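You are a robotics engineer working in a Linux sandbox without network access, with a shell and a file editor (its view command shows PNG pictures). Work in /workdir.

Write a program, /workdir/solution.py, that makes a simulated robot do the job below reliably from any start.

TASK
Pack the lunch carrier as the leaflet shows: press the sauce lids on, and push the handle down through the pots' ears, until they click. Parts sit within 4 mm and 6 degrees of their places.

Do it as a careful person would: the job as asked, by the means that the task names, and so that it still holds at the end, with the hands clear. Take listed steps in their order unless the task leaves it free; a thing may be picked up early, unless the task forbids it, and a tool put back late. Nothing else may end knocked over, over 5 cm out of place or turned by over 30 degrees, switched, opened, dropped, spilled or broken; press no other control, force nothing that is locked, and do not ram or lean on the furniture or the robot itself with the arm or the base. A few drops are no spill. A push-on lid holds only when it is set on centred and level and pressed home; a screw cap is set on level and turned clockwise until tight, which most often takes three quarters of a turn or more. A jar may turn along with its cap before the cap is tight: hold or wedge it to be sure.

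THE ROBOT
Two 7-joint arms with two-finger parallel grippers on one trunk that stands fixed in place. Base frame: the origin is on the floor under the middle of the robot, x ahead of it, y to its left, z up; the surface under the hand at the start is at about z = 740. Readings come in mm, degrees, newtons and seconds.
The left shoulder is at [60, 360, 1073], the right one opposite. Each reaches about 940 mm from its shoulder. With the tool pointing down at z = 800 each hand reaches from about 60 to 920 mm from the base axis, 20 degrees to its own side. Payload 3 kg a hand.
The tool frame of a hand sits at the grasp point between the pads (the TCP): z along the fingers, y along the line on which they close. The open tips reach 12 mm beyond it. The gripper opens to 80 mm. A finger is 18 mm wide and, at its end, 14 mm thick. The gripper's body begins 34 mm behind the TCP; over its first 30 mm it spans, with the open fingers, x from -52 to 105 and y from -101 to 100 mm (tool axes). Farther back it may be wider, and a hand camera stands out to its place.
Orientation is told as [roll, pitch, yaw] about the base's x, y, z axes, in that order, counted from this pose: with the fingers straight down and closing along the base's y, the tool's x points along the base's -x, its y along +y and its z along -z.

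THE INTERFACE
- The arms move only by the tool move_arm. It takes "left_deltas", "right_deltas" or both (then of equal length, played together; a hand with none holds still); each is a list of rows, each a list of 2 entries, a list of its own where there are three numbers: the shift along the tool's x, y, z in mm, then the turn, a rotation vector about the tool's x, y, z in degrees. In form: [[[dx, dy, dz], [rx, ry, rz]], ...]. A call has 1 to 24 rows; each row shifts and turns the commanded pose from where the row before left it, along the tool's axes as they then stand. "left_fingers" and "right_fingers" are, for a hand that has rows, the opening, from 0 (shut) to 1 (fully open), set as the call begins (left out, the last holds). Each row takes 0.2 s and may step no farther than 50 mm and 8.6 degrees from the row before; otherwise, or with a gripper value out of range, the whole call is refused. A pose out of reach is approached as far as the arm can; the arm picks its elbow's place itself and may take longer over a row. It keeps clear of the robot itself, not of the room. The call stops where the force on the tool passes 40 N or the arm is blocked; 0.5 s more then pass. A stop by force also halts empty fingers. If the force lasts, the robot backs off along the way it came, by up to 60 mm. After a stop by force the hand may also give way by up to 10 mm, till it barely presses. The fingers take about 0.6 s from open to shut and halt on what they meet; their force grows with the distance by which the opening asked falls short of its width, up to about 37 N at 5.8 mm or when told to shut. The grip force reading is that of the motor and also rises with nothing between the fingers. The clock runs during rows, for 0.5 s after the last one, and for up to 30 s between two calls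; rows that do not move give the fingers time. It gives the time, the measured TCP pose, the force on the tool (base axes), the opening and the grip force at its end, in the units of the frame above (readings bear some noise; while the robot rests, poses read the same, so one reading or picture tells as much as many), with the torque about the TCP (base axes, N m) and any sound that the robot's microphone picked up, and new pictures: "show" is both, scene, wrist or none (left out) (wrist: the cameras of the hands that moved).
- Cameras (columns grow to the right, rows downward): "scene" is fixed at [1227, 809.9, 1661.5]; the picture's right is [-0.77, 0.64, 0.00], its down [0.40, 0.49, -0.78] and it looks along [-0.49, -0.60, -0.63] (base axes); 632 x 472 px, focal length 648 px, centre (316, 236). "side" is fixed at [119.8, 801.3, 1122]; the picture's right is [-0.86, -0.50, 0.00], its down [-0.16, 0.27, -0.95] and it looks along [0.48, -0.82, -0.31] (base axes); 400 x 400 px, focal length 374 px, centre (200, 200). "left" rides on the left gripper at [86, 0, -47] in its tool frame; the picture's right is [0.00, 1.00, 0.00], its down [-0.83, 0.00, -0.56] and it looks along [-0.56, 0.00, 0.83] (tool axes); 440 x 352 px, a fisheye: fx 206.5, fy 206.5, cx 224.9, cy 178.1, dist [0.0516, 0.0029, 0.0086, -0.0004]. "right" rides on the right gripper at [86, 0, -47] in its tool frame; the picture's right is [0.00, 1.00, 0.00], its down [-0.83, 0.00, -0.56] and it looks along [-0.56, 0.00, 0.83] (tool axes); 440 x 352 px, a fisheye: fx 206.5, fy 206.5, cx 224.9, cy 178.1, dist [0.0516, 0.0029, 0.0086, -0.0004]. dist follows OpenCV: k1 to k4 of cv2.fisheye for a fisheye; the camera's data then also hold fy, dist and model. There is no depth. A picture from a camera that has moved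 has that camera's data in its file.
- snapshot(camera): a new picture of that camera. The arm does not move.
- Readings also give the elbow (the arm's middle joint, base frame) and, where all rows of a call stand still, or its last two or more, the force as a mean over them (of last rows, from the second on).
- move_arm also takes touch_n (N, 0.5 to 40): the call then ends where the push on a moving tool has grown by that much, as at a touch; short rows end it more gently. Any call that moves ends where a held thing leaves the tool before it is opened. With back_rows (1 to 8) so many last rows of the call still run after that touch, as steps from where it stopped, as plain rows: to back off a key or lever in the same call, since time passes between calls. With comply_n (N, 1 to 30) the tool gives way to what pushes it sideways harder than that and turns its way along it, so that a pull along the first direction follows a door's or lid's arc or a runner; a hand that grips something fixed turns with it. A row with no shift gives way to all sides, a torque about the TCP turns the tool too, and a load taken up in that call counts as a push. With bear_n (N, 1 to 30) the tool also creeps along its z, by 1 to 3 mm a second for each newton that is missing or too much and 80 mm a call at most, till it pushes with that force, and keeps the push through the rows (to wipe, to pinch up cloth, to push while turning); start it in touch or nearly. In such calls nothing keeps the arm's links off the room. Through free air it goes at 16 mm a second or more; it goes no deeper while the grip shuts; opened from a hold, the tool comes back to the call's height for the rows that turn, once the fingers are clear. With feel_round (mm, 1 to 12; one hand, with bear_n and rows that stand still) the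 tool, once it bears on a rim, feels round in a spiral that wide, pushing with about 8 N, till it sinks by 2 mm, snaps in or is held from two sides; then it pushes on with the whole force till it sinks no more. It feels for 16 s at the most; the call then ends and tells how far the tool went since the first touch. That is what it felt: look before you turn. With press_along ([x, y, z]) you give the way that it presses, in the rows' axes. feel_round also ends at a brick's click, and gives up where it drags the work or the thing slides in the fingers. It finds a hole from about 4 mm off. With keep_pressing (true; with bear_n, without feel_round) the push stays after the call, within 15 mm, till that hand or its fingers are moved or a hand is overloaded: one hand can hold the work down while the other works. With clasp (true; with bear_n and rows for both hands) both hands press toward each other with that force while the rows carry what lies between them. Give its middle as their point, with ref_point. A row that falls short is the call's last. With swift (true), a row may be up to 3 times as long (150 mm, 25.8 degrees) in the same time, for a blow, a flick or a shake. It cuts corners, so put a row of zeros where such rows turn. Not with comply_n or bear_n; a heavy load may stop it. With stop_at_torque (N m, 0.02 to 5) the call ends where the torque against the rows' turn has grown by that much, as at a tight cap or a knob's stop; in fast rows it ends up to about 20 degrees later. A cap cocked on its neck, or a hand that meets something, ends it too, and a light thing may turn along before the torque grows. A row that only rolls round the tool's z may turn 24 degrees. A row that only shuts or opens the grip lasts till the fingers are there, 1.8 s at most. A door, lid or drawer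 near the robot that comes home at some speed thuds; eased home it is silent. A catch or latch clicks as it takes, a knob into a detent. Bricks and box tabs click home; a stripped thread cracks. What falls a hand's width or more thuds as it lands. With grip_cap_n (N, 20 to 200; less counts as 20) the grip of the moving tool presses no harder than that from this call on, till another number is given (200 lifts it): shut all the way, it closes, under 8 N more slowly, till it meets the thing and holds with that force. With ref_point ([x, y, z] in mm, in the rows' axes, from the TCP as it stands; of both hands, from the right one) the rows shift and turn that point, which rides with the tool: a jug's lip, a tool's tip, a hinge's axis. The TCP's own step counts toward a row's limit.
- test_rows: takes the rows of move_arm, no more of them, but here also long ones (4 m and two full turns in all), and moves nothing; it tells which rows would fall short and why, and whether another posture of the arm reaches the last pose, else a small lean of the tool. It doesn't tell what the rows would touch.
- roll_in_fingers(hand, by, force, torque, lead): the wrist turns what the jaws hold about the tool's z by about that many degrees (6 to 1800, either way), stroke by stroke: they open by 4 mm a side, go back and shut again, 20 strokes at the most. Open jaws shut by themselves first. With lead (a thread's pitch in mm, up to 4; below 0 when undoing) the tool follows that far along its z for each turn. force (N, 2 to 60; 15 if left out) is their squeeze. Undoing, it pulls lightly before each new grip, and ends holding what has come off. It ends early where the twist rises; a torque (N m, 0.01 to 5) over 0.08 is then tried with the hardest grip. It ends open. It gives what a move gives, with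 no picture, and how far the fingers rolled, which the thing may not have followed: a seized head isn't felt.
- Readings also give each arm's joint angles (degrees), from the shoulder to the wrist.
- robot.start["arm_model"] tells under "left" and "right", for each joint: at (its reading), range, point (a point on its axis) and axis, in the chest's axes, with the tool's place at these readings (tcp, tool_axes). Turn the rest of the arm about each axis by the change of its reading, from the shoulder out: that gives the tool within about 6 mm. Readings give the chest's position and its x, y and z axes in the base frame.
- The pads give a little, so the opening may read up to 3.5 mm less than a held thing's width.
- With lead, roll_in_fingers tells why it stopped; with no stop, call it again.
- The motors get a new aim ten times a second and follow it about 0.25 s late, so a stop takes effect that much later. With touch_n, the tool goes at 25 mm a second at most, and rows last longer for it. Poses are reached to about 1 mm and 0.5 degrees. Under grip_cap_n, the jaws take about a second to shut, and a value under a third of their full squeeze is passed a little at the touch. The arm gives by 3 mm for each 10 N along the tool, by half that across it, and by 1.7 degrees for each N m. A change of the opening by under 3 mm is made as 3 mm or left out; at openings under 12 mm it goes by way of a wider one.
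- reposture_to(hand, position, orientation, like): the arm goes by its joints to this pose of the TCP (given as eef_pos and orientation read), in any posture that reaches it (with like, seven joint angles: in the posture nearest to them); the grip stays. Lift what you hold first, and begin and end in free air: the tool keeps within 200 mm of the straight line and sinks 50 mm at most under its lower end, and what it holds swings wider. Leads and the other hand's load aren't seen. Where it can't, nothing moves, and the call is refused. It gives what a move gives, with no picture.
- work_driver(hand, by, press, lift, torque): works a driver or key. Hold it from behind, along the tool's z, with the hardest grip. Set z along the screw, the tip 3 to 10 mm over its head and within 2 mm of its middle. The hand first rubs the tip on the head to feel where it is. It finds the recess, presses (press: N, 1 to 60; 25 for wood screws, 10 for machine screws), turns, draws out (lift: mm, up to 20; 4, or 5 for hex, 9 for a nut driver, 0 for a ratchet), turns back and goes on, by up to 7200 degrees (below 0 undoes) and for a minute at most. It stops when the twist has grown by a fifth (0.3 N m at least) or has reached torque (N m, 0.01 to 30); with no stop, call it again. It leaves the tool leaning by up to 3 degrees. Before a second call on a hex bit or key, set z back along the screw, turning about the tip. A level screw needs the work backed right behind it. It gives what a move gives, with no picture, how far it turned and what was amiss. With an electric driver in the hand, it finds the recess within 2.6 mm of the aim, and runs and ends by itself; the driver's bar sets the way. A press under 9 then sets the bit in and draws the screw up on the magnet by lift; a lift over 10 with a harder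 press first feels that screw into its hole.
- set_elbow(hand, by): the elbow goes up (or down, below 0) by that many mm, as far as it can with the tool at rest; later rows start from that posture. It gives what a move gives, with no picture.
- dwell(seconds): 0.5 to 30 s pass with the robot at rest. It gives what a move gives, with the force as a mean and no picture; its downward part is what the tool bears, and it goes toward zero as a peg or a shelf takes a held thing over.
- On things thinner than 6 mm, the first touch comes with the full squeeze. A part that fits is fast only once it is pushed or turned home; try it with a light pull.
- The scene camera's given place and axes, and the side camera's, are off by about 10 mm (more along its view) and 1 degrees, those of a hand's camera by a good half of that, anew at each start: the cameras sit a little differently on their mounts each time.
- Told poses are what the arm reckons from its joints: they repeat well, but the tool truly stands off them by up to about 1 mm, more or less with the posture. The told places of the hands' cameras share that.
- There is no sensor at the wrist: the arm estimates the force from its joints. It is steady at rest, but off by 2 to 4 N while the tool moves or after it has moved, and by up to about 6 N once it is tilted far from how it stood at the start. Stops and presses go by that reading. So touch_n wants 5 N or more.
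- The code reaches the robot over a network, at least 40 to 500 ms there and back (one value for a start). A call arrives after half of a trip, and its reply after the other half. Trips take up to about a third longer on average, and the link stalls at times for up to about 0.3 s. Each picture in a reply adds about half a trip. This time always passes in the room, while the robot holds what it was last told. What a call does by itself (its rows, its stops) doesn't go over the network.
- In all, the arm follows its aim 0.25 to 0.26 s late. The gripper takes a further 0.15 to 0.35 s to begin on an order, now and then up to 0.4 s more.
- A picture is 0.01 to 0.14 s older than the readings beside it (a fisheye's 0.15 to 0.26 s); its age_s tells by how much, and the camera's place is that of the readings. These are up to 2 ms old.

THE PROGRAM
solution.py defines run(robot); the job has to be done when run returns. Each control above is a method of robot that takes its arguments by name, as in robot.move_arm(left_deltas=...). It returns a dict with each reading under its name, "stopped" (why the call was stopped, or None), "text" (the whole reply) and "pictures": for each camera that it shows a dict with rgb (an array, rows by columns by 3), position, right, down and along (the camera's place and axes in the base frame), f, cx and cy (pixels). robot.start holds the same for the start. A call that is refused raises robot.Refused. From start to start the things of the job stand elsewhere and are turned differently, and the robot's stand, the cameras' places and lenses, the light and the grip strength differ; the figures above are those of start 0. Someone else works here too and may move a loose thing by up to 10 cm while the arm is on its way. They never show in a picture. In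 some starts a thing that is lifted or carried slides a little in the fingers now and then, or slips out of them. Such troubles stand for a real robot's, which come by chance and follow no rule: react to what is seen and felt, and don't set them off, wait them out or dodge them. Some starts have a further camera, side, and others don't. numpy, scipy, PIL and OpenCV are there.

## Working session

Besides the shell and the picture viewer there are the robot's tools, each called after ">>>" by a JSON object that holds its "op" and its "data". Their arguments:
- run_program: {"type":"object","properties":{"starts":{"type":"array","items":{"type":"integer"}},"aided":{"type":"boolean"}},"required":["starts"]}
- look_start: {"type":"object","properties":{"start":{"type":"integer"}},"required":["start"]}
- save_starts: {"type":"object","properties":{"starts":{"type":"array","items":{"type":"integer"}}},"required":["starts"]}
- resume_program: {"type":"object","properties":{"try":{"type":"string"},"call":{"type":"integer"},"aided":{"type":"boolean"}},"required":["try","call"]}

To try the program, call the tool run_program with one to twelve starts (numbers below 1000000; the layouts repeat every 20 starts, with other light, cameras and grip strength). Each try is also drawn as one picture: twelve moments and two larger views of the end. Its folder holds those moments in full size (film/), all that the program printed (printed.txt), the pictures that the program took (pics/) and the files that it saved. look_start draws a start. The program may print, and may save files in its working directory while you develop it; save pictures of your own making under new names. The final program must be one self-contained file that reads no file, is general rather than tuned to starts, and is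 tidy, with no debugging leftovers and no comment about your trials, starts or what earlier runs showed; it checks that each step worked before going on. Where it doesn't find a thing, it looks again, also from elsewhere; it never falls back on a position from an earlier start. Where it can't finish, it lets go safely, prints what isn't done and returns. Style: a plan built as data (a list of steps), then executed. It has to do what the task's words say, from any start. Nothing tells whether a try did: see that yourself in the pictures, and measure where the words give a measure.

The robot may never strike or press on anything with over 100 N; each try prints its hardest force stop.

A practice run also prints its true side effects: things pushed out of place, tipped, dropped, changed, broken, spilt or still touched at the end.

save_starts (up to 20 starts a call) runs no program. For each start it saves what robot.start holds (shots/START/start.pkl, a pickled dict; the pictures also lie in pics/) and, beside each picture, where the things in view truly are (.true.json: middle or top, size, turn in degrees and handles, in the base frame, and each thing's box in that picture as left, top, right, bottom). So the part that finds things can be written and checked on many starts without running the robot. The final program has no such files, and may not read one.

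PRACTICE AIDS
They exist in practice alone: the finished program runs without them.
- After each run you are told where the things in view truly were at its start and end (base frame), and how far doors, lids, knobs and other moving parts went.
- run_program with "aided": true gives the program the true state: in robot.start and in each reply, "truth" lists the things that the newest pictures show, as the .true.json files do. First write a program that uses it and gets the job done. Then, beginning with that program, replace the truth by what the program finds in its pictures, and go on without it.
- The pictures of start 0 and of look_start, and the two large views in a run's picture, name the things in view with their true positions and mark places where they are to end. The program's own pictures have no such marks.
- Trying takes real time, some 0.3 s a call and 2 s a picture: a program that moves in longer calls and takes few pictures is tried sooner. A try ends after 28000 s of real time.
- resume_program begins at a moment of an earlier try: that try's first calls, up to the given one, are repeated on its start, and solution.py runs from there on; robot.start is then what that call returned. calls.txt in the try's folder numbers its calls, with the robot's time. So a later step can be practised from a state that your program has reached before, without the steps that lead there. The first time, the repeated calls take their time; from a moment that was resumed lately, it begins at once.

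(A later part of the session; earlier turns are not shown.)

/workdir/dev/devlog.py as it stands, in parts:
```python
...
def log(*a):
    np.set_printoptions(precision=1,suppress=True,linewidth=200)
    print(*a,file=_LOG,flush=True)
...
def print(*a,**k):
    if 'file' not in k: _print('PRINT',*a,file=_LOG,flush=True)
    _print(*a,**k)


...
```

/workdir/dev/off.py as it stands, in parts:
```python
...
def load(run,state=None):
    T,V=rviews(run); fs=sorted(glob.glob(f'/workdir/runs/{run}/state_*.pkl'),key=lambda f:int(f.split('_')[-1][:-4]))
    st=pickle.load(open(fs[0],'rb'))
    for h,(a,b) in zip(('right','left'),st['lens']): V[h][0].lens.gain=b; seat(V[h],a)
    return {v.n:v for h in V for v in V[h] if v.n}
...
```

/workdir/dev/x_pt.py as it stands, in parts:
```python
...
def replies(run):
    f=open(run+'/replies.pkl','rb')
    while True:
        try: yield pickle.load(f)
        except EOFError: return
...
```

```bash
cd /workdir/dev; f=../runs/028_start800/log.txt; n=$(grep -n 'did not click' $f | head -1 | cut -d: -f1); sed -n "$((n-62)),$((n+60))p" $f | grep -v "show': 'wrist\|STATE\|SCENE" | sed 's/  */ /g' | cut -c1-170
```

```text
 #308 l t616 n6 {'fingers': 0.76} [503.7, 333.6, 890.8] [0.0, 0.0, -75.1] F [1.2, -0.7, -1.4] g 60.1 0.1
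 #310 l t618 n6 [506.0, 335.1, 801.2] [0.0, 0.0, -75.1] F [-0.3, -1.3, 1.4] g 60.1 0.0
 #312 l t621 n6 {'touch_n': 10} [506.1, 335.8, 780.5] [0.0, 0.0, -75.1] F [0.0, -1.5, 1.5] g 60.1 0.1
 #313 l t623 n8 {'touch_n': 7} [506.8, 335.3, 760.5] [0.0, 0.0, -75.1] F [0.6, -1.1, 0.3] g 60.1 0.0
 #314 l t626 n5 {'grip_cap_n': 20.0, 'fingers': 0.0} [506.8, 335.4, 760.4] [0.0, 0.0, -74.7] F [0.4, -1.3, 0.2] g 50.2 17.1
 #315 l t627 n6 [506.4, 336.0, 785.1] [0.0, 0.0, -74.7] F [0.1, 0.6, -1.7] g 50.2 17.3
TOOK True sauce lid[506.4 335.2 747.6]y-75.0t0.1 | true-est [ 0.6 -0.2 24.9] tilt 0
TAG set sauce lid
 #316 l t632 n17 [642.7, -78.5, 939.9] [-0.1, 0.1, -86.5] F [0.4, 0.9, -0.6] g 50.2 17.4
HOLD sauce lid slide 0.0 agree 0.48 used False | true-est [ 0.4 -0.7 0.5] tilt 0
FOLLOW True green pot[641. -48.6 837.8]y93.5t0.1 moved [0.2 0.1] 0.0 agree 0.83 | true-est [-2. -0.4 0.2] tilt 0 yaw -3.5
 #318 l t633 n1 [643.0, -78.4, 927.4] [-0.1, 0.0, -86.5] F [-0.3, -1.6, 0.7] g 50.2 18.1
 #319 l t634 n2 [643.1, -78.0, 902.1] [-0.1, 0.1, -86.5] F [2.1, -1.2, -1.0] g 50.2 17.6
 #320 l t636 n8 {'touch_n': 7} [643.0, -78.2, 883.3] [-0.1, 0.1, -86.5] F [1.9, -0.4, 1.6] g 50.2 17.3
LOWER short 0.6 end [642.8 -78.7 867.3]y-86.5t0.1 is [643. -78.1 870.4]y-86.4t0.2
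THREAD True calls 3 is [643. -78.1 870.4]y-86.4t0.2
 #321 l t638 n5 {'fingers': 0.68} [642.8, -79.1, 883.3] [-0.1, 0.1, -86.5] F [2.0, -0.2, 0.7] g 54.5 0.0
 #322 l t640 n7 [642.6, -78.8, 928.1] [-0.1, 0.0, -86.5] F [1.9, 1.6, -2.0] g 54.5 0.1
TAG inspect sauce lid
 #323 l t643 n12 [595.9, -125.3, 966.7] [0.2, 18.0, -135.2] F [1.9, -1.3, 0.8] g 54.5 0.0
FOLLOW True green pot[640.8 -48.4 837.8]y89.5t0.1 moved [-0.2 0.2] -4.0 agree 0.87 | true-est [-1.8 -0.6 0.2] tilt 0 yaw 0.5
CHECK sauce lid err [2.1 4.1 0. ]y0.0t0.0 agree 0.81 shift [-0.5 0.2] | true-est [-1.1 -0.8 2.2] tilt 8
TAG nudge right cost 65 sauce lid[644.1 -80.2 867.3]y-90.5t0.1 pick [644.1 -80.2 880.1]rpy[ 0. -0. 104.] put [640. -78. 880.1]rpy[ 0. -0. 89.]
 #325 l t649 n22 [480.2, 520.1, 1040.0] [-0.2, 0.0, 0.1] F [1.0, -1.3, 0.2] g 54.5 0.0
 #326 r t653 n16 {'fingers': 0.69} [644.7, -80.4, 924.4] [0.2, 0.0, 104.4] F [1.1, -0.6, 1.1] g 55.1 0.1
 #327 r t655 n6 {'touch_n': 10} [644.8, -81.0, 899.3] [0.2, 0.0, 104.4] F [1.6, 0.4, 1.9] g 55.1 0.1
 #328 r t657 n7 {'touch_n': 7} [644.8, -80.6, 879.8] [0.2, 0.0, 104.4] F [0.4, 0.0, 0.4] g 55.1 0.1
 #329 r t659 n5 {'grip_cap_n': 20.0, 'fingers': 0.0} [644.6, -80.7, 879.8] [0.3, 0.0, 104.4] F [0.6, -0.2, 0.5] g 49.5 17.1
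 #330 r t660 n3 [640.9, -79.5, 882.2] [0.2, 0.0, 104.4] F [1.1, 0.1, -0.6] g 49.5 17.2
 #331 r t661 n1 {'touch_n': 7} [640.1, -78.9, 879.8] [0.2, 0.0, 104.4] F [0.8, -1.2, -0.7] g 49.5 17.4
 #332 r t662 n5 {'fingers': 0.68} [640.5, -79.1, 879.7] [0.2, 0.0, 104.4] F [0.9, -0.9, -0.5] g 54.5 0.1
 #333 r t664 n7 [640.6, -79.0, 924.7] [0.2, 0.0, 104.4] F [0.9, 0.7, 1.1] g 54.5 0.0
NUDGED
TAG inspect sauce lid
 #334 r t666 n6 [623.2, -13.3, 966.1] [-0.1, 18.0, 105.1] F [0.9, -0.4, 0.3] g 54.5 0.0
FOLLOW True green pot[637.4 -49.6 837.8]y88.7t0.1 moved [-2.9 -1.7] -0.7 agree 0.92 | true-est [ 0.5 -0.4 0.2] tilt 0 yaw 0.3
CHECK sauce lid err [1.7 1.7 0. ]y0.0t0.0 agree 0.69 shift [-0.9 0.6] | true-est [ 2.1 -0.9 2.2] tilt 10
 #336 r t670 n8 {'fingers': 0.0} [638.3, -80.7, 932.8] [0.0, 0.0, 88.7] F [0.1, -0.2, 0.5] g 2.0 0.1
 #337 r t672 n6 [637.6, -81.4, 895.1] [0.1, 0.0, 88.7] F [1.2, 0.2, 2.2] g 0.0 28.4
TAG press
 #338 r t673 n5 {'bear_n': 6} [637.9, -80.9, 892.1] [0.0, -0.1, 88.7] F [0.5, -0.5, 5.3] g 0.0 28.0
 #339 r t675 n7 {'bear_n': 24} [638.3, -80.7, 891.6] [-0.5, -0.4, 88.7] F [0.6, -1.0, 22.6] g 0.0 28.0
 #340 r t676 n4 {'bear_n': 6} [638.2, -80.7, 892.1] [-0.1, -0.2, 88.7] F [1.2, 0.7, 5.6] g 0.0 28.3
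PRESS False z 892.1
 #341 r t680 n14 {'bear_n': 8} [636.7, -79.6, 892.1] [-0.1, -0.1, 88.7] F [2.4, -2.3, 7.3] g 0.0 27.7
TAG press
 #342 r t682 n5 {'bear_n': 6} [636.3, -79.4, 892.0] [0.0, -0.1, 88.7] F [1.2, -2.1, 7.4] g 0.0 28.8
 #343 r t684 n7 {'bear_n': 24} [636.3, -79.2, 891.6] [-0.5, -0.4, 88.7] F [1.9, -2.4, 22.7] g 0.0 27.7
 #344 r t685 n4 {'bear_n': 6} [636.3, -79.0, 891.9] [-0.1, -0.2, 88.7] F [3.0, -0.9, 7.1] g 0.0 27.5
PRESS False z 891.9
 #345 r t688 n14 {'bear_n': 8} [636.4, -80.3, 892.0] [0.0, 0.0, 88.7] F [1.9, -1.4, 8.4] g 0.0 27.3
TAG press
 #346 r t690 n5 {'bear_n': 6} [636.0, -79.7, 892.1] [0.0, 0.0, 88.7] F [1.1, -1.0, 6.6] g 0.0 28.0
 #347 r t692 n7 {'bear_n': 24} [636.1, -79.8, 891.6] [-0.4, -0.3, 88.7] F [1.4, -1.1, 23.3] g 0.0 28.0
 #348 r t693 n4 {'bear_n': 6} [635.1, -79.8, 891.9] [0.0, -0.1, 88.7] F [1.7, -0.3, 5.2] g 0.0 27.4
PRESS False z 891.9
 #349 r t695 n7 [634.8, -79.7, 939.3] [0.1, -0.1, 88.7] F [0.4, 0.4, 0.5] g 0.0 28.1
PRINT a lid pressed onto each sauce cup: the sauce lid did not click
 #350 r t697 n5 {'fingers': 0.07} [635.1, -79.8, 940.4] [0.1, -0.1, 88.7] F [0.5, 0.2, 0.6] g 5.9 0.0
 #351 r t699 n7 [634.6, -80.1, 984.1] [0.1, -0.1, 88.7] F [1.3, 0.9, -0.1] g 5.9 0.1
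TAG survey sauce lid
 #352 r t703 n16 {'fingers': 1.0} [620.4, -139.9, 1010.2] [-0.2, 15.2, 0.0] F [0.1, 1.0, 1.1] g 79.9 0.0
 #354 r t706 n9 {'fingers': 1.0} [619.6, -360.6, 1011.6] [-0.1, 15.1, 0.1] F [0.6, 0.7, 0.9] g 79.9 0.1
 #356 r t710 n9 {'fingers': 1.0} [620.2, -579.7, 1011.4] [-0.1, 15.1, 0.1] F [0.7, 1.0, 0.9] g 79.9 0.0
 #358 r t712 n7 [479.2, -519.5, 1039.9] [-0.1, -0.2, -0.1] F [0.9, 0.4, -0.8] g 79.9 0.0
 #359 l t716 n17 {'fingers': 1.0} [619.7, -20.5, 1008.7] [0.1, 15.0, 0.1] F [1.1, 1.4, 0.8] g 79.9 0.1
 #361 l t720 n9 {'fingers': 1.0} [619.7, 180.4, 1009.6] [-0.1, 14.9, 0.1] F [-0.4, -1.1, 0.3] g 79.9 0.1
 #363 l t723 n8 {'fingers': 1.0} [619.7, 380.1, 1009.4] [0.0, 14.9, 0.1] F [0.2, -1.0, 0.4] g 79.9 0.0
FOLLOW True green pot[638.4 -48.1 837.8]y88.5t0.1 moved [1.4 1.1] -0.3 agree 0.77 | true-est [-0.4 -1.8 0.2] tilt 0 yaw 0.5
 #365 l t728 n12 [686.7, 44.2, 965.5] [0.0, 18.2, 45.1] F [0.3, 1.2, 0.5] g 79.9 0.0
 #367 l t730 n6 [670.4, -35.3, 966.4] [0.2, 18.0, 59.9] F [2.6, -0.3, 1.0] g 79.9 0.2
FOLLOW True green pot[638.1 -48.1 837.8]y89.0t0.1 moved [-0.2 0. ] 0.5 agree 0.80 | true-est [-0.2 -1.9 0.2] tilt 0 yaw 0.0
TAG inspect sauce lid
 #369 l t732 n1 [672.8, -24.0, 966.0] [0.1, 18.1, 59.8] F [2.0, -1.9, 0.8] g 79.9 0.0
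FOLLOW True green pot[638. -48.2 837.8]y88.7t0.1 moved [-0.1 -0.1] -0.2 agree 0.87 | true-est [-0.1 -1.8 0.2] tilt 0 yaw 0.3
CHECK sauce lid err [3.5 2.4 0.1]y-0.3t6.5 agree 0.96 shift [-0.9 0.6] | true-est [-0.1 -1.8 2.1] tilt 7
 #371 l t737 n17 {'fingers': 0.0} [646.1, -86.2, 931.7] [0.3, 6.8, -29.8] F [0.9, -0.3, -0.6] g 0.0 21.1
 #372 l t739 n6 [642.2, -84.3, 894.7] [0.3, 6.8, -29.7] F [-0.2, -0.6, 0.1] g 0.0 20.3
TAG press
 #373 l t740 n5 {'bear_n': 6} [641.9, -84.3, 890.5] [0.2, 6.7, -29.7] F [-2.4, 0.0, 5.8] g 0.0 20.6
 #374 l t742 n7 {'bear_n': 24} [641.6, -84.2, 890.0] [0.1, 6.2, -29.7] F [-1.7, -0.5, 24.0] g 0.0 21.4
 #375 l t744 n4 {'bear_n': 6} [641.7, -84.0, 890.5] [0.2, 6.6, -29.7] F [-0.4, -1.3, 5.9] g 0.0 20.8
PRESS False z 890.5
 #376 l t747 n15 {'bear_n': 8} [637.4, -78.3, 888.5] [0.2, 6.3, -29.7] F [1.0, -1.3, 8.8] g 0.0 21.0
TAG press
 #377 l t749 n5 {'bear_n': 6} [637.3, -78.0, 888.6] [0.2, 6.4, -29.7] F [0.4, -1.4, 5.9] g 0.0 21.0
 #378 l t751 n7 {'bear_n': 24} [636.9, -78.0, 886.9] [0.2, 5.5, -29.7] F [0.5, -0.1, 24.6] g 0.0 20.8 heard: snap
 #379 l t752 n4 {'bear_n': 6} [637.0, -77.7, 887.6] [0.3, 6.4, -29.7] F [1.4, -0.8, 6.8] g 0.0 20.8
PRESS True z 887.6
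 #380 l t754 n7 [640.7, -79.9, 933.1] [0.3, 6.5, -29.7] F [0.5, -0.1, -1.4] g 0.0 20.7
TAG take left cost 33 sauce lid[450. 248.6 747.8]y0.0t0.0 pick [450. 248.6 760.6]rpy[ -0. 0. -45.] put [640.6 -18.7 880.1]rpy[ -0. 0. -91.]
 #381 l t758 n13 {'fingers': 0.76} [449.6, 248.6, 891.7] [-0.2, 0.0, -45.2] F [-0.6, -0.7, -1.1] g 60.4 0.2
 #383 l t760 n6 [448.9, 248.7, 800.9] [-0.2, 0.2, -45.2] F [0.9, -0.5, 0.6] g 60.4 0.0
 #385 l t763 n6 {'touch_n': 10} [449.5, 248.1, 780.1] [0.9, 0.2, -44.7] F [1.0, -0.6, 0.4] g 60.4 0.1
 #386 l t765 n8 {'touch_n': 7} [449.9, 247.9, 759.7] [1.1, 0.0, -45.0] F [0.7, -0.7, 2.7] g 60.4 0.0
 #387 l t767 n5 {'grip_cap_n': 20.0, 'fingers': 0.0} [449.7, 248.0, 759.8] [1.1, -0.1, -45.0] F [1.0, -0.7, 4.8] g 50.2 21.3
 #388 l t769 n6 [449.6, 248.2, 784.0] [1.1, -0.1, -45.0] F [1.1, -1.2, -1.2] g 50.2 21.0
TOOK True sauce lid[449.7 248.2 746.2]y-45.0t1.1 | true-est [ 0.4 -0.1 26.3] tilt 1
TAG set sauce lid
 #389 l t772 n13 [604.6, -54.6, 981.5] [0.0, 0.1, -90.9] F [-0.2, 0.9, 0.1] g 50.2 21.1
HOLD sauce lid slide 0.0 agree 0.59 used False | true-est [ 0.2 -0.2 2.5] tilt 1
FOLLOW True green pot[638.4 -47.7 837.8]y88.7t0.1 moved [0.4 0.6] 0.0 agree 0.68 | true-est [-0.5 -1.3 0.2] tilt 0 yaw 0.3
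 #391 l t774 n2 [641.4, -17.5, 928.6] [0.0, 0.0, -91.3] F [0.0, -1.0, 0.6] g 50.2 21.3
```

```bash
cd /workdir/dev; python3 - <<'E'
import glob,re,collections,numpy as np
st=collections.defaultdict(list)
for f in sorted(glob.glob('../runs/02[578]_start*/log.txt')):
    tag='';last=None
    for i,l in enumerate(open(f)):
        if l.startswith('TAG'): tag=' '.join(l.split()[1:4])[:22]
        m=re.match(r'FOLLOW True (\w+ \w+).* moved \[(.*?)\] (\S+) agree (\S+) \| true-est \[(.*?)\] tilt \d+ yaw (\S+)',l)
        if m:
            e=float(m[6]); d=float(m[3])
            if d!=0: st[(m[1],tag.split('[')[0])].append(e)
            if abs(e)>1.6 and d!=0: print(f[8:20],i,tag,m[1],'turned',d,'err',e)
for k,v in sorted(st.items()): print(k,len(v),'rms %.2f max %.1f'%(np.sqrt(np.mean(np.square(v))),np.abs(v).max()))
E
grep -n 'FOLLOW\|CHECK\|TAG' ../runs/028_start800/log.txt | sed -n '95,125p' | sed 's/  */ /g' | cut -c1-150
```

```text
025_start516 436 inspect sauce lid green pot turned -4.0 err 3.5
027_start700 476 inspect sauce cup green pot turned -2.5 err 2.3
027_start700 504 inspect sauce lid green pot turned -0.8 err 3.0
027_start715 406 inspect sauce cup green pot turned 2.2 err -2.2
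028_start800 465 inspect sauce cup green pot turned 4.0 err -3.5
028_start811 565 inspect sauce lid green pot turned -4.0 err 4.5
('blue pot', 'inspect potato') 62 rms 0.26 max 0.8
('blue pot', 'survey potato') 24 rms 0.27 max 0.5
('blue pot', 'survey yellow pot') 1 rms 0.00 max 0.0
('green pot', 'inspect sauce cup') 54 rms 0.77 max 3.5
('green pot', 'inspect sauce lid') 57 rms 0.99 max 4.5
('green pot', 'survey green pot') 2 rms 1.10 max 1.2
('green pot', 'survey red lid') 5 rms 0.39 max 0.7
('green pot', 'survey sauce cup') 4 rms 0.74 max 1.0
('green pot', 'survey sauce lid') 3 rms 0.29 max 0.5
('yellow pot', 'inspect corn slice') 81 rms 0.35 max 1.0
('yellow pot', 'survey corn slice') 5 rms 0.35 max 0.5
532:TAG press
538:TAG press
544:TAG press
553:TAG survey sauce lid
567:FOLLOW True green pot[638.4 -48.1 837.8]y88.5t0.1 moved [1.4 1.1] -0.3 agree 0.77 | true-est [-0.4 -1.8 0.2] tilt 0 yaw 0.5
572:FOLLOW True green pot[638.1 -48.1 837.8]y89.0t0.1 moved [-0.2 0. ] 0.5 agree 0.80 | true-est [-0.2 -1.9 0.2] tilt 0 yaw 0.0
575:TAG inspect sauce lid
578:FOLLOW True green pot[638. -48.2 837.8]y88.7t0.1 moved [-0.1 -0.1] -0.2 agree 0.87 | true-est [-0.1 -1.8 0.2] tilt 0 yaw 0.3
579:CHECK sauce lid err [3.5 2.4 0.1]y-0.3t6.5 agree 0.96 shift [-0.9 0.6] | true-est [-0.1 -1.8 2.1] tilt 7
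582:TAG press
588:TAG press
595:TAG take left cost 33 sauce lid[450. 248.6 747.8]y0.0t0.0 pick [450. 248.6 760.6]rpy[ -0. 0. -45.] put [640.6 -18.7 880.1]rpy[ -0. 0. -91.]
605:TAG set sauce lid
609:FOLLOW True green pot[638.4 -47.7 837.8]y88.7t0.1 moved [0.4 0.6] 0.0 agree 0.68 | true-est [-0.5 -1.3 0.2] tilt 0 yaw 0.3
617:TAG inspect sauce lid
620:FOLLOW True green pot[638.3 -47.8 837.8]y88.7t0.1 moved [-0.1 -0.2] 0.0 agree 0.91 | true-est [-0.3 -1.1 0.2] tilt 0 yaw 0.3
621:CHECK sauce lid err [-0. 2. 0.]y0.0t0.0 agree 0.91 shift [-1.3 0.6] | true-est [ 0.2 -0.8 2.2] tilt 8
624:TAG press
630:TAG press
636:TAG press
643:TAG take left cost 9 red lid[726.1 352.9 747.9]y-0.0t0.1 pick [726.1 352.9 773.9]rpy[ 0. -0. -45.] put [639.3 -48. 908.8]rpy[ -0. 0. -76.]
653:TAG set red lid
657:FOLLOW True green pot[639.5 -48.4 837.8]y88.7t0.1 moved [ 1.6 -0.6] 0.0 agree 0.62 | true-est [-0.6 -1.6 0.2] tilt 0 yaw -0.7
665:TAG inspect red lid
668:CHECK red lid err [ 0.1 0.3 -0. ]y0.0t0.0 agree 0.91 shift [-1.3 0.7] | true-est [-0.5 -1.7 -0.3] tilt 0
670:TAG take right cost 26 handle[ 678.9 -384.9 756. ]y89.6t90.0 pick [ 656.4 -457.2 764.5]rpy[-0. 35. -0.] put [ 631.7 -120.8 922.2]rpy[ 0. -55. -1.]
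681:TAG set handle
685:FOLLOW True red lid[639.6 -49. 882.8]y-75.5t0.1 moved [-0.9 -0.8] 0.0 agree 0.63 | true-est [ 0.3 -1. -0.3] tilt 0
698:TAG press
```

```bash
cd /workdir/dev; f=../runs/028_start811/log.txt; n=$(grep -n 'met something' $f | head -1 | cut -d: -f1); sed -n "$((n-9)),$((n+3))p" $f | sed 's/  */ /g' | cut -c1-230; f=../runs/028_start809/log.txt; for s in 809 820; do f=../runs/028_start$s/log.txt; n=$(grep -n 'stopped in' $f | grep -v 'changed by as much' | head -1 | cut -d: -f1); echo $s; sed -n "$((n-6)),$((n+3))p" $f | sed 's/  */ /g' | cut -c1-210; done; echo 821; grep 'sauce cup' ../runs/028_start821/log.txt | grep 'CHECK\|nudge'| sed 's/  */ /g' | cut -c1-170; grep 'FOLLOW True green\|FOLLOW True red' ../runs/028_start821/log.txt | sed 's/  */ /g' | cut -c1-170
```

```text
TAG inspect corn slice
 #231 r t484 n7 [717.0, -126.9, 921.4] [0.3, 18.2, 44.7] F [-0.5, -1.2, -0.2] g 40.4 0.2
 #232 r t485 n1 {'show': 'wrist'} [716.9, -126.7, 921.3] [0.2, 18.2, 44.7] F [-0.5, -1.7, 0.1] g 40.4 0.1
FOLLOW True yellow pot[ 640.4 -201.2 793. ]y90.0t0.1 moved [-0.1 -0.6] 0.8 agree 0.85 | true-est [-0.5 1.2 -0. ] tilt 0 yaw -1.0
CHECK corn slice err [ 0.1 -3.2 0. ]y-0.0t0.0 agree 0.84 shift [-0.3 -0.4] | true-est [-0.2 1.2 0.5] tilt 0
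TAG nudge right cost 106 corn slice[ 670.2 -174.2 797.5]y45.0t0.1 pick [ 666.7 -177.8 828.5]rpy[ 0. -7. 45.] put [ 663.5 -177.8 828.5]rpy[ 0. -7. 45.]
 #233 r t487 n7 {'fingers': 0.52} [663.4, -182.0, 873.2] [-0.1, -6.8, 44.8] F [0.4, 1.5, 1.3] g 40.4 0.1
 #234 r t489 n6 {'touch_n': 10} [665.4, -179.8, 848.6] [0.0, -6.7, 44.8] F [0.1, -0.8, 0.4] g 40.4 0.1
 #235 r t491 n8 {'touch_n': 7} [666.9, -178.7, 833.2] [0.0, -7.0, 45.1] F [0.1, 0.0, 1.2] g 40.4 0.1 stopped in row 7 (right hand): the force on the tool changed by as much as was asked; the commanded pose now lies on the row's li
PRINT a corn slice into each quarter of the yellow pot: the fingers met something on their way to the corn slice
 #236 r t493 n5 {'fingers': 0.58} [666.9, -178.6, 833.3] [0.0, -7.0, 45.1] F [0.1, 0.0, 1.1] g 46.4 0.0
 #237 r t495 n7 [663.1, -182.2, 878.4] [0.0, -7.0, 45.1] F [-0.8, -0.6, -1.8] g 46.4 0.1
TAG survey corn slice
809
TOOK True sauce lid[454.3 394.7 742.9]y-74.7t9.3 | true-est [ 0.8 1.6 26.7] tilt 11
TAG aside [480. 331. 748.]y-60.0t0.0
 #373 l t745 n6 [480.7, 331.3, 806.7] [0.1, 0.0, -60.1] F [-3.3, 0.8, -1.1] g 49.9 17.4
 #374 l t746 n2 [479.7, 330.9, 781.4] [0.0, 0.1, -60.1] F [-2.3, 0.6, -0.4] g 49.9 18.1
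 #375 l t748 n9 {'touch_n': 7} [480.4, 330.6, 760.4] [0.0, 0.1, -60.1] F [-2.7, -0.5, 2.7] g 49.9 17.9
LOWER short -0.9 end [480. 331. 748.]y-60.0t0.0 is [480.3 330.7 747.1]y-60.1t0.2
 #376 l t750 n5 {'fingers': 0.68} [480.5, 330.3, 760.4] [0.0, 0.1, -60.1] F [-3.3, 0.7, 1.3] g 53.9 0.0 stops so far: 1, the hardest at 40 N stopped in row 1 (left hand): the force on the tool passed its limit 
 #377 l t752 n7 [480.2, 331.1, 805.2] [0.0, 0.1, -60.0] F [-3.0, 0.0, 0.4] g 57.2 0.1 stops so far: 1, the hardest at 40 N
STATE 377
TAG take left cost 28 sauce lid[480.3 330.7 748. ]y-60.0t0.0 pick [480.3 330.7 760.8]rpy[ 0. 0. -45.] put [634.9 -54.9 879.9]rpy[ -0. -0. -170.]
820
TOOK True sauce lid[491.6 397. 743.1]y-90.1t9.5 | true-est [ 0.4 0.3 26.4] tilt 11
TAG aside [505. 334. 748.]y-60.0t0.0
 #301 l t604 n8 [504.8, 334.1, 807.3] [0.1, 0.1, -60.3] F [1.6, -1.0, -0.5] g 50.4 18.3
 #302 l t606 n2 [505.0, 334.1, 781.8] [0.1, 0.1, -60.3] F [-0.6, 0.7, 1.1] g 50.4 18.3
 #303 l t608 n9 {'touch_n': 7} [505.3, 333.4, 760.0] [0.0, 0.1, -60.3] F [-1.2, -0.8, 2.2] g 50.4 18.0
LOWER short -1.4 end [505. 334. 748.]y-60.0t0.0 is [505.2 333.5 746.6]y-60.1t0.1
 #304 l t609 n5 {'fingers': 0.68} [504.9, 333.5, 759.7] [0.0, 0.1, -60.3] F [-1.1, 0.6, -0.1] g 54.2 0.0 stops so far: 1, the hardest at 40 N stopped in row 2 (left hand): the force on the tool passed its limit
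 #305 l t611 n7 [504.8, 334.2, 804.5] [0.0, 0.1, -60.3] F [-1.7, 0.4, -1.0] g 60.3 0.0 stops so far: 1, the hardest at 40 N
STATE 305
TAG take left cost 27 sauce lid[505.2 333.5 748. ]y-60.0t0.0 pick [505.2 333.5 760.8]rpy[ 0. 0. -75.] put [638.5 -80. 880.2]rpy[ -0. 0. -90.]
821
CHECK sauce cup err [ 1.1 -0.4 -0. ]y-0.0t0.0 agree 0.81 shift [-0.7 -0.7] | true-est [-0. -0.5 0.4] tilt 0
CHECK sauce cup err [-0.3 -0.7 0. ]y-0.0t0.0 agree 0.89 shift [-0.9 -0.5] | true-est [-0.2 -0.5 0.4] tilt 0
FOLLOW True green pot[ 643.3 -100.4 838.1]y90.0t0.1 moved [1.2 0.5] 0.0 agree 0.61 | true-est [-1.4 -0.6 -0.1] tilt 0 yaw 0.0
FOLLOW True green pot[ 642.9 -100.3 838.1]y90.0t0.1 moved [-0.4 0.1] 0.0 agree 0.81 | true-est [-1. -0.7 -0.1] tilt 0 yaw 0.0
FOLLOW True green pot[ 642.9 -101.2 838.1]y90.0t0.1 moved [ 0.3 -0.6] 0.0 agree 0.67 | true-est [-0.9 0.2 -0.1] tilt 0 yaw 0.0
FOLLOW True green pot[ 642.7 -100.3 838.1]y90.0t0.1 moved [-0.2 1. ] 0.0 agree 0.83 | true-est [-0.8 -0.7 -0.1] tilt 0 yaw 0.0
FOLLOW True green pot[ 642.6 -101. 838.1]y90.0t0.1 moved [ 0.1 -0.9] 0.0 agree 0.71 | true-est [-0.7 0. -0.1] tilt 0 yaw 0.0
FOLLOW True green pot[ 642.3 -100.7 838.1]y89.5t0.1 moved [-0.3 0.3] -0.5 agree 0.78 | true-est [-0.4 -0.3 -0.1] tilt 0 yaw 0.5
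FOLLOW True green pot[ 642.7 -100.3 838.1]y89.5t0.1 moved [0.4 0.1] 0.0 agree 0.64 | true-est [-0.8 -0.7 -0.1] tilt 0 yaw 0.5
FOLLOW True green pot[ 642.6 -100.3 838.1]y90.5t0.1 moved [-0.1 -0. ] 1.0 agree 0.77 | true-est [-0.6 -0.7 -0.1] tilt 0 yaw -0.5
FOLLOW True green pot[ 642.2 -101.2 838.1]y90.5t0.1 moved [-0.3 -0.7] 0.0 agree 0.69 | true-est [-0.3 0.2 -0.1] tilt 0 yaw -0.5
FOLLOW True red lid[ 641.1 -101.8 883.1]y-89.5t0.1 moved [-0.9 -0.8] 0.0 agree 0.67 | true-est [ 0.8 -0.2 -0.6] tilt 0
```

```bash
cd /workdir/dev; f=../runs/028_start811/log.txt; n=$(grep -n 'met something' $f | head -1 | cut -d: -f1); sed -n "$((n-34)),$((n-10))p" $f | sed 's/  */ /g' | cut -c1-170; sed -n "$((n+3)),$((n+60))p" $f | grep -v '^   #' | sed 's/  */ /g' | cut -c1-170 | head -14; cat off.py
```

```text
FOLLOW True yellow pot[ 640.5 -201. 793. ]y89.3t0.1 moved [ 0.5 -0.2] -0.5 agree 0.84 | true-est [-0.5 1. -0. ] tilt 0 yaw -0.3
CHECK corn slice err [-0.8 0.2 0. ]y-0.0t0.0 agree 0.91 shift [ 0.1 -0.3] | true-est [-0.8 0.5 0.4] tilt 0
STATE 215
TAG take right cost 32 corn slice[ 489.6 -326.6 748.1]y-0.0t0.0 pick [ 492.1 -330.9 775.1]rpy[ 0. -7. 120.] put [ 664.5 -177.8 824.5]rpy[ 0. -7. 44.]
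 #216 r t455 n9 {'fingers': 0.58} [491.8, -330.4, 905.4] [-0.1, -7.0, 120.1] F [0.3, -0.4, 0.8] g 47.2 0.1
 #217 r t456 n1 {'show': 'wrist'} [492.0, -330.3, 905.3] [0.0, -6.9, 120.0] F [0.1, -0.4, 0.8] g 47.2 0.1
 #218 r t458 n6 [493.7, -334.6, 814.3] [-0.1, -6.9, 120.1] F [-1.2, -0.8, 1.4] g 47.2 0.1
 #219 r t459 n1 {'show': 'wrist'} [493.6, -334.8, 814.4] [0.0, -6.9, 120.0] F [-1.2, -0.8, 1.5] g 47.2 0.1
 #220 r t460 n2 {'touch_n': 10} [492.8, -331.9, 794.7] [-0.1, -6.9, 120.0] F [-0.1, -1.4, 2.0] g 47.2 0.1
 #221 r t462 n7 {'touch_n': 7} [491.6, -330.0, 774.9] [0.0, -6.9, 120.1] F [-1.1, -1.1, 2.0] g 47.2 0.2
 #222 r t465 n5 {'grip_cap_n': 20.0, 'fingers': 0.0} [491.7, -330.1, 775.0] [0.0, -6.9, 120.1] F [-1.0, -1.0, 1.9] g 35.6 18.6
 #223 r t467 n6 [491.2, -330.3, 800.2] [0.0, -6.9, 120.1] F [-0.5, -1.4, -1.4] g 35.6 18.7
TOOK True corn slice[ 489.5 -326.1 748. ]y120.0t0.0 | true-est [-1.5 1.1 25. ] tilt 0
TAG set corn slice
 #224 r t472 n21 [665.3, -177.5, 884.1] [0.3, -6.8, 44.4] F [0.2, -0.3, 1.2] g 35.6 18.4
 #225 r t473 n1 {'show': 'wrist'} [665.3, -177.9, 884.1] [0.3, -6.8, 44.4] F [0.3, -0.3, 1.1] g 35.6 18.3
HOLD corn slice slide 0.0 agree 0.69 used False | true-est [ 1.6 0.7 -0.2] tilt 0
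FOLLOW True yellow pot[ 640.5 -200.6 793. ]y89.3t0.1 moved [-0.1 0.4] 0.0 agree 0.69 | true-est [-0.6 0.6 -0. ] tilt 0 yaw -0.3
 #226 r t474 n3 [665.0, -177.0, 876.7] [0.3, -6.9, 44.4] F [-1.1, -0.5, 2.0] g 35.6 18.9
 #227 r t475 n2 [664.9, -177.6, 852.3] [-0.1, -6.7, 44.4] F [-1.1, -0.7, 0.5] g 35.6 18.3
 #228 r t478 n9 {'touch_n': 7} [665.6, -177.2, 832.0] [0.0, -6.6, 44.4] F [0.2, 0.3, 1.2] g 35.6 18.0
LOWER short 0.1 end [ 667.9 -174. 797.5]y44.3t0.1 is [ 668.7 -174.2 805.1]y44.3t0.3
THREAD True calls 3 is [ 668.7 -174.2 805.1]y44.3t0.3
 #229 r t480 n5 {'fingers': 0.51} [665.6, -177.2, 832.0] [0.0, -6.6, 44.4] F [0.2, 0.3, 1.5] g 40.4 0.1
 #230 r t482 n7 [661.8, -180.7, 876.8] [0.0, -6.7, 44.4] F [-0.9, 0.1, -0.5] g 40.4 0.1
TAG survey corn slice
FOLLOW True yellow pot[ 640.3 -201.7 793. ]y89.3t0.1 moved [ 0.4 -0.4] -0.8 agree 0.70 | true-est [-0.4 1.7 -0. ] tilt 0 yaw -0.3
FOLLOW True yellow pot[ 640.2 -201.2 793. ]y89.5t0.1 moved [-0.2 0.5] 0.2 agree 0.77 | true-est [-0.2 1.2 -0. ] tilt 0 yaw -0.5
SCENE green pot[522.7 -26.6 748. ]y-90.0t0.1 red lid[753.5 200.7 747.5]y-0.0t0.1 handle[ 680.5 -536.9 756. ]y89.8t90.0 corn slice[ 471. -512.1 748. ]y-0.0t0.0 corn slice[
STATE 255
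TAG inspect corn slice
FOLLOW True yellow pot[ 640.2 -201.1 793. ]y89.5t0.1 moved [0. 0.1] 0.0 agree 0.88 | true-est [-0.2 1.1 -0. ] tilt 0 yaw -0.5
CHECK corn slice err [ 0.3 -3.9 -0.1]y0.0t2.1 agree 0.86 shift [-0.4 -0.2] | true-est [-0.8 0. 0.7] tilt 0
STATE 257
TAG take right cost 35 corn slice[ 471. -512.1 748. ]y-0.0t0.0 pick [ 476. -512.1 775. ]rpy[-0. 7. -0.] put [ 616.5 -224.2 824.6]rpy[ 0. 7. 45.]
TOOK True corn slice[ 470.3 -511.4 748. ]y-0.0t0.0 | true-est [-0.3 0.4 25. ] tilt 0
TAG set corn slice
HOLD corn slice slide 0.0 agree 0.66 used False | true-est [-0.6 -0.2 -0.5] tilt 0
FOLLOW True yellow pot[ 639.7 -200.8 793. ]y89.5t0.1 moved [-0.4 0.2] 0.0 agree 0.83 | true-est [ 0.3 0.8 -0. ] tilt 0 yaw -0.5
import glob, json, os, sys, pickle, numpy as np, cv2, time
import camlib, rec
src=''.join(open(f).read() for f in sorted(glob.glob('/workdir/dev/src/*.py')))
open('/tmp/sol_off.py','w').write(src)
exec(compile(src,'/tmp/sol_off.py','exec'),globals())
np.set_printoptions(precision=2,suppress=True,linewidth=200)
def canvas(v,sc=2): return cv2.resize(np.clip(v.rgb*v.lens.gain,0,255).astype(np.uint8),None,fx=sc,fy=sc,interpolation=cv2.INTER_CUBIC)
def dots(im,uv,col,sc=2,r=1):
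    for p in np.asarray(uv).reshape(-1,2):
        if np.all(np.abs(p)<5000): cv2.circle(im,(int(round(((p[0]+.5)*sc-.5)*16)),int(round(((p[1]+.5)*sc-.5)*16))),int(r*16),col,-1,cv2.LINE_AA,4)
def montage(name,ims,cols):
    h=max(i.shape[0] for i in ims); w=max(i.shape[1] for i in ims)
    ims=[cv2.copyMakeBorder(i,0,h-i.shape[0],0,w-i.shape[1],cv2.BORDER_CONSTANT) for i in ims]
    while len(ims)%cols: ims.append(np.zeros_like(ims[0]))
    camlib.save(f'/workdir/v/{name}.png',np.vstack([np.hstack(ims[i:i+cols]) for i in range(0,len(ims),cols)]))
def plane(v,o,ex,ey,w,h,res,grid=10):
    gx,gy=np.meshgrid(np.arange(-w/2,w/2,res),np.arange(-h/2,h/2,res))
    im=np.clip(v.colours(np.asarray(o,float)+gx[...,None]*np.asarray(ex)+gy[...,None]*np.asarray(ey)),0,255).astype(np.uint8).copy()
    if grid:
        for g in np.arange(-(w//2//grid)*grid,w/2+1,grid):
            for k in np.arange(-(h//2//grid)*grid,h/2+1,grid):
                cv2.circle(im,(int(round((g+w/2)/res)),int(round((k+h/2)/res))),2 if (g==0 or k==0) else 1,(0,255,255),-1)
    return im
def top(v,o,w,h,res,grid=10): return plane(v,o,[0,1,0],[1,0,0],w,h,res,grid)
def overlay(v,outline,pose,sc=2,crop=None,text=None,im=None):
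    im=canvas(v,sc) if im is None else im; P=[]
    for s in outline:
        e=Edges(v,s,pose,2); uv=v.project(pose@e.points); P.append(uv)
        dots(im,uv[e.good],(0,255,0),sc,1); dots(im,uv[e.visible&~e.good],(255,0,255),sc,1)
    if crop:
        c=(np.concatenate(P).mean(0)*sc).astype(int); im=cv2.getRectSubPix(im,(crop,crop),(float(c[0]),float(c[1])))
    if text: cv2.putText(im,text,(3,14),0,.45,(255,255,0),1)
    return im
def rviews(run):
    R=rec.load(run); out={}
    for h in ('right','left'):
        L=Lens(); out[h]=[]
        for n,name,kw,r in R:
            if 'rgb' in (r.get('pictures') or {}).get(h,{}):
                ro,pi,ya=r[h+'_orientation']
                v=View(r['pictures'][h],Pose(r[h+'_eef_pos'],attitude(ya,pi,ro)),r[h+'_finger_gap'],L); v.tag=r['tag'] or 'start'; v.n=n; v.truth=r.get('truth'); v.hand=h; out[h].append(v)
        if out[h]: L.balance(out[h][1:4] or out[h])
    return R[0][3].get('truth'),out
def seat(views,x):
    views[0].lens.seat=np.array(x)
    for v in views: v.reseat()
def tpose(t):
    return upright(vec(*t['centre'][:2],t['centre'][2]-t['size'][2]/2),t['yaw'])
def load(run,state=None):
    T,V=rviews(run); fs=sorted(glob.glob(f'/workdir/runs/{run}/state_*.pkl'),key=lambda f:int(f.split('_')[-1][:-4]))
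    st=pickle.load(open(fs[0],'rb'))
    for h,(a,b) in zip(('right','left'),st['lens']): V[h][0].lens.gain=b; seat(V[h],a)
    return {v.n:v for h in V for v in V[h] if v.n}
def scene_at(run,n):
    fs=sorted(glob.glob(f'/workdir/runs/{run}/state_*.pkl'),key=lambda f:int(f.split('_')[-1][:-4]))
    st=pickle.load(open([f for f in fs if int(f.split('_')[-1][:-4])<=n][-1],'rb')); K={k.name:k for k in KINDS}
    s=Scene(Pose(),Pose()); s.board.top,s.leaflet.top=(Pose(*b) for b in st['blocks'])
    s.things=[Thing(K[n],Pose(p,a),*k) for n,p,a,*k in st['things']]; return s
```

```bash
cd /workdir/dev; cat x_end.py | head -40; echo; cat x_rad.py | head -30; ls ../runs/028_start811
```

```text
# x_end.py run : end state of every try, from the last truth seen of each thing
import sys,glob,numpy as np,rec,pickle
for run in sorted(glob.glob(f'/workdir/runs/{sys.argv[1]}*')):
    f=open(run+'/replies.pkl','rb'); R=[]
    while True:
        try: R.append(pickle.load(f))
        except EOFError: break
    last={}
    for n,name,kw,r in R:
        T=r.get('truth') or []
        for nm in {t['name'] for t in T}: last[nm]=(n,[t for t in T if t['name']==nm])
    print(run[-3:],len(R),[(nm[:9],n,[(t['centre'],t['tilt'],t['yaw']) for t in T]) for nm,(n,T) in last.items() if 'handle' in nm or 'blue' in nm or 'red' in nm])

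import sys,glob,numpy as np,pickle,re,collections
S=collections.defaultdict(list)
for run in sorted(sum((glob.glob(f'/workdir/runs/{a}*') for a in sys.argv[1:]),[])):
    f=open(run+'/replies.pkl','rb'); R=[]
    while True:
        try: R.append(pickle.load(f))
        except EOFError: break
    hand={}; h=None
    for l in open(run+'/log.txt'):
        if l.startswith('TAG take'): h=l.split()[2]
        m=re.match(r'\s+#(\d+)',l)
        if m: hand[int(m.group(1))]=h
    P={}; done=set(); Z={'blue':773,'yellow':818,'green':863,'red':898}; par={'yellow':'blue','green':'yellow','red':'green'}
    def add(k,e,c,n):
        sh=np.array([60,360 if hand[n]=='left' else -360]); r=c-sh; r=r/np.linalg.norm(r)
        S[k].append((e@r,e@[-r[1],r[0]],*e))
    for n,name,kw,r in R:
        T=r.get('truth') or []
        for t in T:
            k=t['name'].split()[0]
            if k in Z and abs(t['centre'][2]-Z[k])<2: P[k]=t
        for t in T:
            k=t['name'].split()[0]; c=np.array(t['centre'][:2])
            if k in par and abs(t['centre'][2]-Z[k])<2 and k not in done:
                done.add(k); add(k,c-P[par[k]]['centre'][:2],c,n)
            if k=='chilli' and abs(t['centre'][2]-857)<2:
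                G=P['green']; a=np.radians(G['yaw']); d=30*np.array([np.cos(a),np.sin(a)]); s=np.sign((c-G['centre'][:2])@d)
                if s not in done: done.add(s); add('cup',c-G['centre'][:2]-s*d,c,n)
    for k in par:
        if k in P: S['end '+k].append((0,0,*(np.array(P[k]['centre'][:2])-P['blue']['centre'][:2])))
calls.txt
film
film.png
log.txt
pics
printed.txt
replies.pkl
solution.py
state_109.pkl
state_114.pkl
state_128.pkl
state_133.pkl
state_146.pkl
state_151.pkl
state_164.pkl
state_181.pkl
state_198.pkl
state_215.pkl
state_255.pkl
state_257.pkl
state_274.pkl
state_291.pkl
state_308.pkl
state_325.pkl
state_342.pkl
state_365.pkl
state_38.pkl
state_388.pkl
state_402.pkl
state_420.pkl
state_56.pkl
state_73.pkl
state_90.pkl
state_94.pkl
```

```bash
cd /workdir/dev; cat > x_fin.py <<'E'
# x_fin.py runs : last true place of each packed thing against its holder (aided runs)
import sys,glob,numpy as np,pickle,collections
S=collections.defaultdict(list)
Z={'blue':773,'yellow':818,'green':863,'red':898,'boiled':770,'corn':811,'chilli':857}
for run in sorted(sum((glob.glob(f'/workdir/runs/{a}*') for a in sys.argv[1:]),[])):
    f=open(run+'/replies.pkl','rb'); R=[]
    while True:
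        try: R.append(pickle.load(f))
        except EOFError: break
    P={};E={}
    for n,name,kw,r in R:
        T=[(t['name'].split()[0],t) for t in r.get('truth') or []]
        T=[(k,t) for k,t in T if k in Z and abs(t['centre'][2]-Z[k])<2.5]
        for k,t in T:
            if k in('blue','yellow','green','red'): P[k]=t
        for k,t in T:
            par={'boiled':'blue','corn':'yellow','chilli':'green','yellow':'blue','green':'blue','red':'blue'}.get(k)
            if par in P:
                a=np.radians(P[par]['yaw']); M=np.array([[np.cos(a),np.sin(a)],[-np.sin(a),np.cos(a)]])
                q=M@(np.array(t['centre'][:2])-P[par]['centre'][:2])
                if np.linalg.norm(q)>60: continue
                g=np.sign(q)*{'boiled':(27,27),'corn':(27,27),'chilli':(30,0)}.get(k,(0,0))
                E[(k,*g)]=np.linalg.norm(q-g)
    for k,e in E.items():
        S[k[0]].append(e)
        if e>3.1: print(run[-12:],k[0],round(e,1))
for k,v in S.items(): v=np.array(v); print(k,len(v),'rms %.2f'%np.sqrt((v**2).mean()),'>2.5: %d >3: %d >3.5: %d max %.1f'%((v>2.5).sum(),(v>3).sum(),(v>3.5).sum(),v.max()))
E
python3 x_fin.py 022 023 025 027 028
```

```text
022_start302 chilli 3.2
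022_start319 red 3.2
023_start405 red 3.2
023_start413 boiled 3.2
023_start413 red 3.6
025_start500 red 3.6
025_start515 boiled 3.6
027_start702 red 4.0
027_start710 red 3.2
027_start719 boiled 4.6
028_start801 green 3.2
028_start810 boiled 3.2
028_start821 boiled 3.2
028_start833 boiled 3.2
boiled 240 rms 1.56 >2.5: 14 >3: 6 >3.5: 2 max 4.6
yellow 60 rms 1.02 >2.5: 0 >3: 0 >3.5: 0 max 2.0
corn 240 rms 1.13 >2.5: 2 >3: 0 >3.5: 0 max 3.0
green 60 rms 1.58 >2.5: 5 >3: 1 >3.5: 0 max 3.2
chilli 118 rms 1.49 >2.5: 5 >3: 1 >3.5: 0 max 3.2
red 58 rms 2.08 >2.5: 10 >3: 6 >3.5: 3 max 4.0
```

```bash
cd /workdir/dev; cat > x_red.py <<'E'
import sys,glob,numpy as np,pickle,re
rows=[]
for run in sorted(sum((glob.glob(f'/workdir/runs/{a}*') for a in sys.argv[1:]),[])):
    f=open(run+'/replies.pkl','rb'); R=[]
    while True:
        try: R.append(pickle.load(f))
        except EOFError: break
    fs=sorted(glob.glob(run+'/state_*.pkl'),key=lambda f:int(f.split('_')[-1][:-4]))
    n0=int(fs[-1].split('_')[-1][:-4]); st=pickle.load(open(fs[-1],'rb'))
    est={t[0].split()[0]:t[1][:2] for t in st['things'] if t[4]}
    if 'red' not in est: continue
    P={};Q={}
    for n,name,kw,r in R:
        for t in r.get('truth') or []:
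            k=t['name'].split()[0]
            if n<=n0: P[k]=np.array(t['centre'][:2])
            Q[k]=np.array(t['centre'][:2])
    h=[l.split()[2] for l in open(run+'/log.txt') if re.match(r'TAG (take|nudge).*red lid',l)]
    row=np.concatenate([P[k]-P['blue'] for k in('yellow','green','red')]+[est[k]-est['blue'] for k in('yellow','green','red')]+[Q['red']-Q['blue']])
    rows.append(row)
    if max(np.linalg.norm(row[4:6]),np.linalg.norm(row[-2:]))>2.7: print(run[-12:],h,'true',row[:6],'est',np.round(row[6:12],1),'end',row[12:])
A=np.array(rows); np.set_printoptions(precision=2,suppress=True,linewidth=200)
print('mean',A.mean(0)); print('sd  ',A.std(0)); print('true-est mean',(A[:,:6]-A[:,6:12]).mean(0),'sd',(A[:,:6]-A[:,6:12]).std(0))
E
python3 x_red.py 022 023 025 027 028; grep 'potato' ../runs/027_start719/log.txt | grep 'CHECK\|PRINT\|nudge' | sed 's/  */ /g' | cut -c1-150
```

```text
022_start302 ['left'] true [ 1.  0.  2. -2.  3. -1.] est [-0.2  0.4 -0.3 -0.5  0.7 -0.2] end [ 2. -1.]
022_start304 ['left'] true [1. 1. 2. 0. 2. 2.] est [ 0.5  0.3  0.3 -0.7  0.3  1.4] end [1. 1.]
022_start311 ['left', 'right'] true [ 1.  0.  2. -1.  3.  0.] est [-0.6 -0.3  0.2 -1.4  0.4 -0.3] end [2. 0.]
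022_start319 ['left', 'right'] true [1. 0. 2. 1. 3. 2.] est [-0.7  0.   0.4  0.3  1.4  1. ] end [3. 1.]
023_start400 ['left'] true [0. 0. 1. 0. 3. 0.] est [-0.8  0.3 -0.1 -0.4  0.8 -0.6] end [2. 0.]
023_start405 ['left'] true [ 2.  0.  2. -2.  3. -2.] est [ 1.   0.2  0.1 -0.9  1.1 -0. ] end [ 3. -1.]
023_start412 ['left'] true [ 0. -1.  1.  0.  3. -1.] est [-0.6 -0.6 -0.7  0.4  0.7  0.2] end [ 2. -1.]
023_start413 ['left'] true [0. 1. 1. 0. 3. 1.] est [-0.6  0.6  0.1 -0.5  1.2 -0.7] end [3. 2.]
025_start500 ['left'] true [ 0.  0.  2.  0.  3. -2.] est [-0.9  0.4  0.2  0.9  1.2  0.1] end [ 3. -2.]
025_start501 ['left'] true [1. 1. 2. 0. 3. 0.] est [ 0.1  0.1  0.4 -0.4  1.8 -0.1] end [2. 0.]
025_start506 ['left', 'right'] true [0. 1. 1. 0. 1. 1.] est [-0.6  0.8  0.1  0.2  1.   0.7] end [2. 2.]
025_start508 ['left', 'right', 'right'] true [ 2.  0.  2. -2.  2.  0.] est [-0.2  1.3 -0.3 -1.   0.7  0.9] end [3. 0.]
025_start515 ['left'] true [ 0. -1.  1. -1.  3. -1.] est [-0.4 -0.4 -0.9 -1.2  0.7 -1.1] end [ 2. -1.]
027_start702 ['left'] true [ 1. -1.  3. -1.  4. -1.] est [-0.2 -0.7 -0.2 -0.3  1.8 -0.2] end [4. 0.]
027_start707 ['left'] true [1. 0. 1. 1. 2. 2.] est [-0.5 -0.3 -1.1 -0.3 -0.2  0.8] end [1. 2.]
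027_start710 ['left', 'right'] true [1. 0. 2. 0. 3. 1.] est [-0.7 -0.  -0.8 -1.4  0.4  0.6] end [3. 1.]
027_start717 ['left'] true [ 0.  0.  0. -1.  2. -1.] est [-0.1  0.6 -1.2  0.1 -1.   0.5] end [ 2. -2.]
028_start821 ['left'] true [ 1.  0.  2. -1.  2. -2.] est [ 0.1  0.7  0.6 -0.5  0.9 -0.4] end [ 2. -2.]
mean [ 0.28 -0.02  0.81 -0.47  1.41 -0.26 -0.34  0.08 -0.16 -0.38  0.37 -0.12  1.28 -0.24]
sd   [0.78 0.63 1.18 0.75 1.26 1.06 0.55 0.48 0.56 0.57 0.72 0.59 1.24 1.04]
true-est mean [ 0.61 -0.09  0.97 -0.08  1.05 -0.13] sd [0.67 0.53 1.02 0.75 1.01 0.89]
CHECK potato err [-0.2 -1.2 0. ]y0.0t0.0 agree 0.88 shift [ 0.4 -0.2] | true-est [-0.4 0.5 0.4] tilt 0
CHECK potato err [ 0.9 -0.9 0. ]y-0.0t0.0 agree 0.85 shift [0.5 0.1] | true-est [-0.3 -0.4 0.5] tilt 0
PRINT a potato into each quarter of the blue pot: the right hand did not arrive: stopped in row 9 (right hand): the held thing left the tool; the comm
CHECK potato err [ 68.4 -25.6 21.2]y0.0t0.1 agree 0.63 shift [0.4 0. ] | true-est [-1.6 -0.2 0.3] tilt 62
TAG nudge right cost 57 potato[ 641.6 -291.8 773.3]y89.5t0.0 pick [ 641.6 -286.8 804.3]rpy[ 0. -7. -91.] put [ 664. -227.1 783.2]rpy[ 0. -7. 45.]
CHECK potato err [ 2.4 -1.8 -0. ]y-0.0t0.0 agree 0.71 shift [0.8 0.5] | true-est [ 0.4 -1.1 3.4] tilt 64
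TAG nudge right cost 109 potato[ 665.6 -224.9 752.2]y45.0t0.1 pick [ 663.1 -229.2 783.2]rpy[-0. -7. 60.] put [ 663.9 -226.1 783.2]rpy[ 0. -7. 45.]
CHECK potato err [-0.4 -0.5 -0. ]y0.0t0.0 agree 0.67 shift [1.1 0.3] | true-est [ 0. -0.9 3.4] tilt 64
CHECK potato err [ 0.1 0.5 -0. ]y-0.0t0.0 agree 0.88 shift [0.9 0.4] | true-est [-0.2 -0.8 0.4] tilt 0
```

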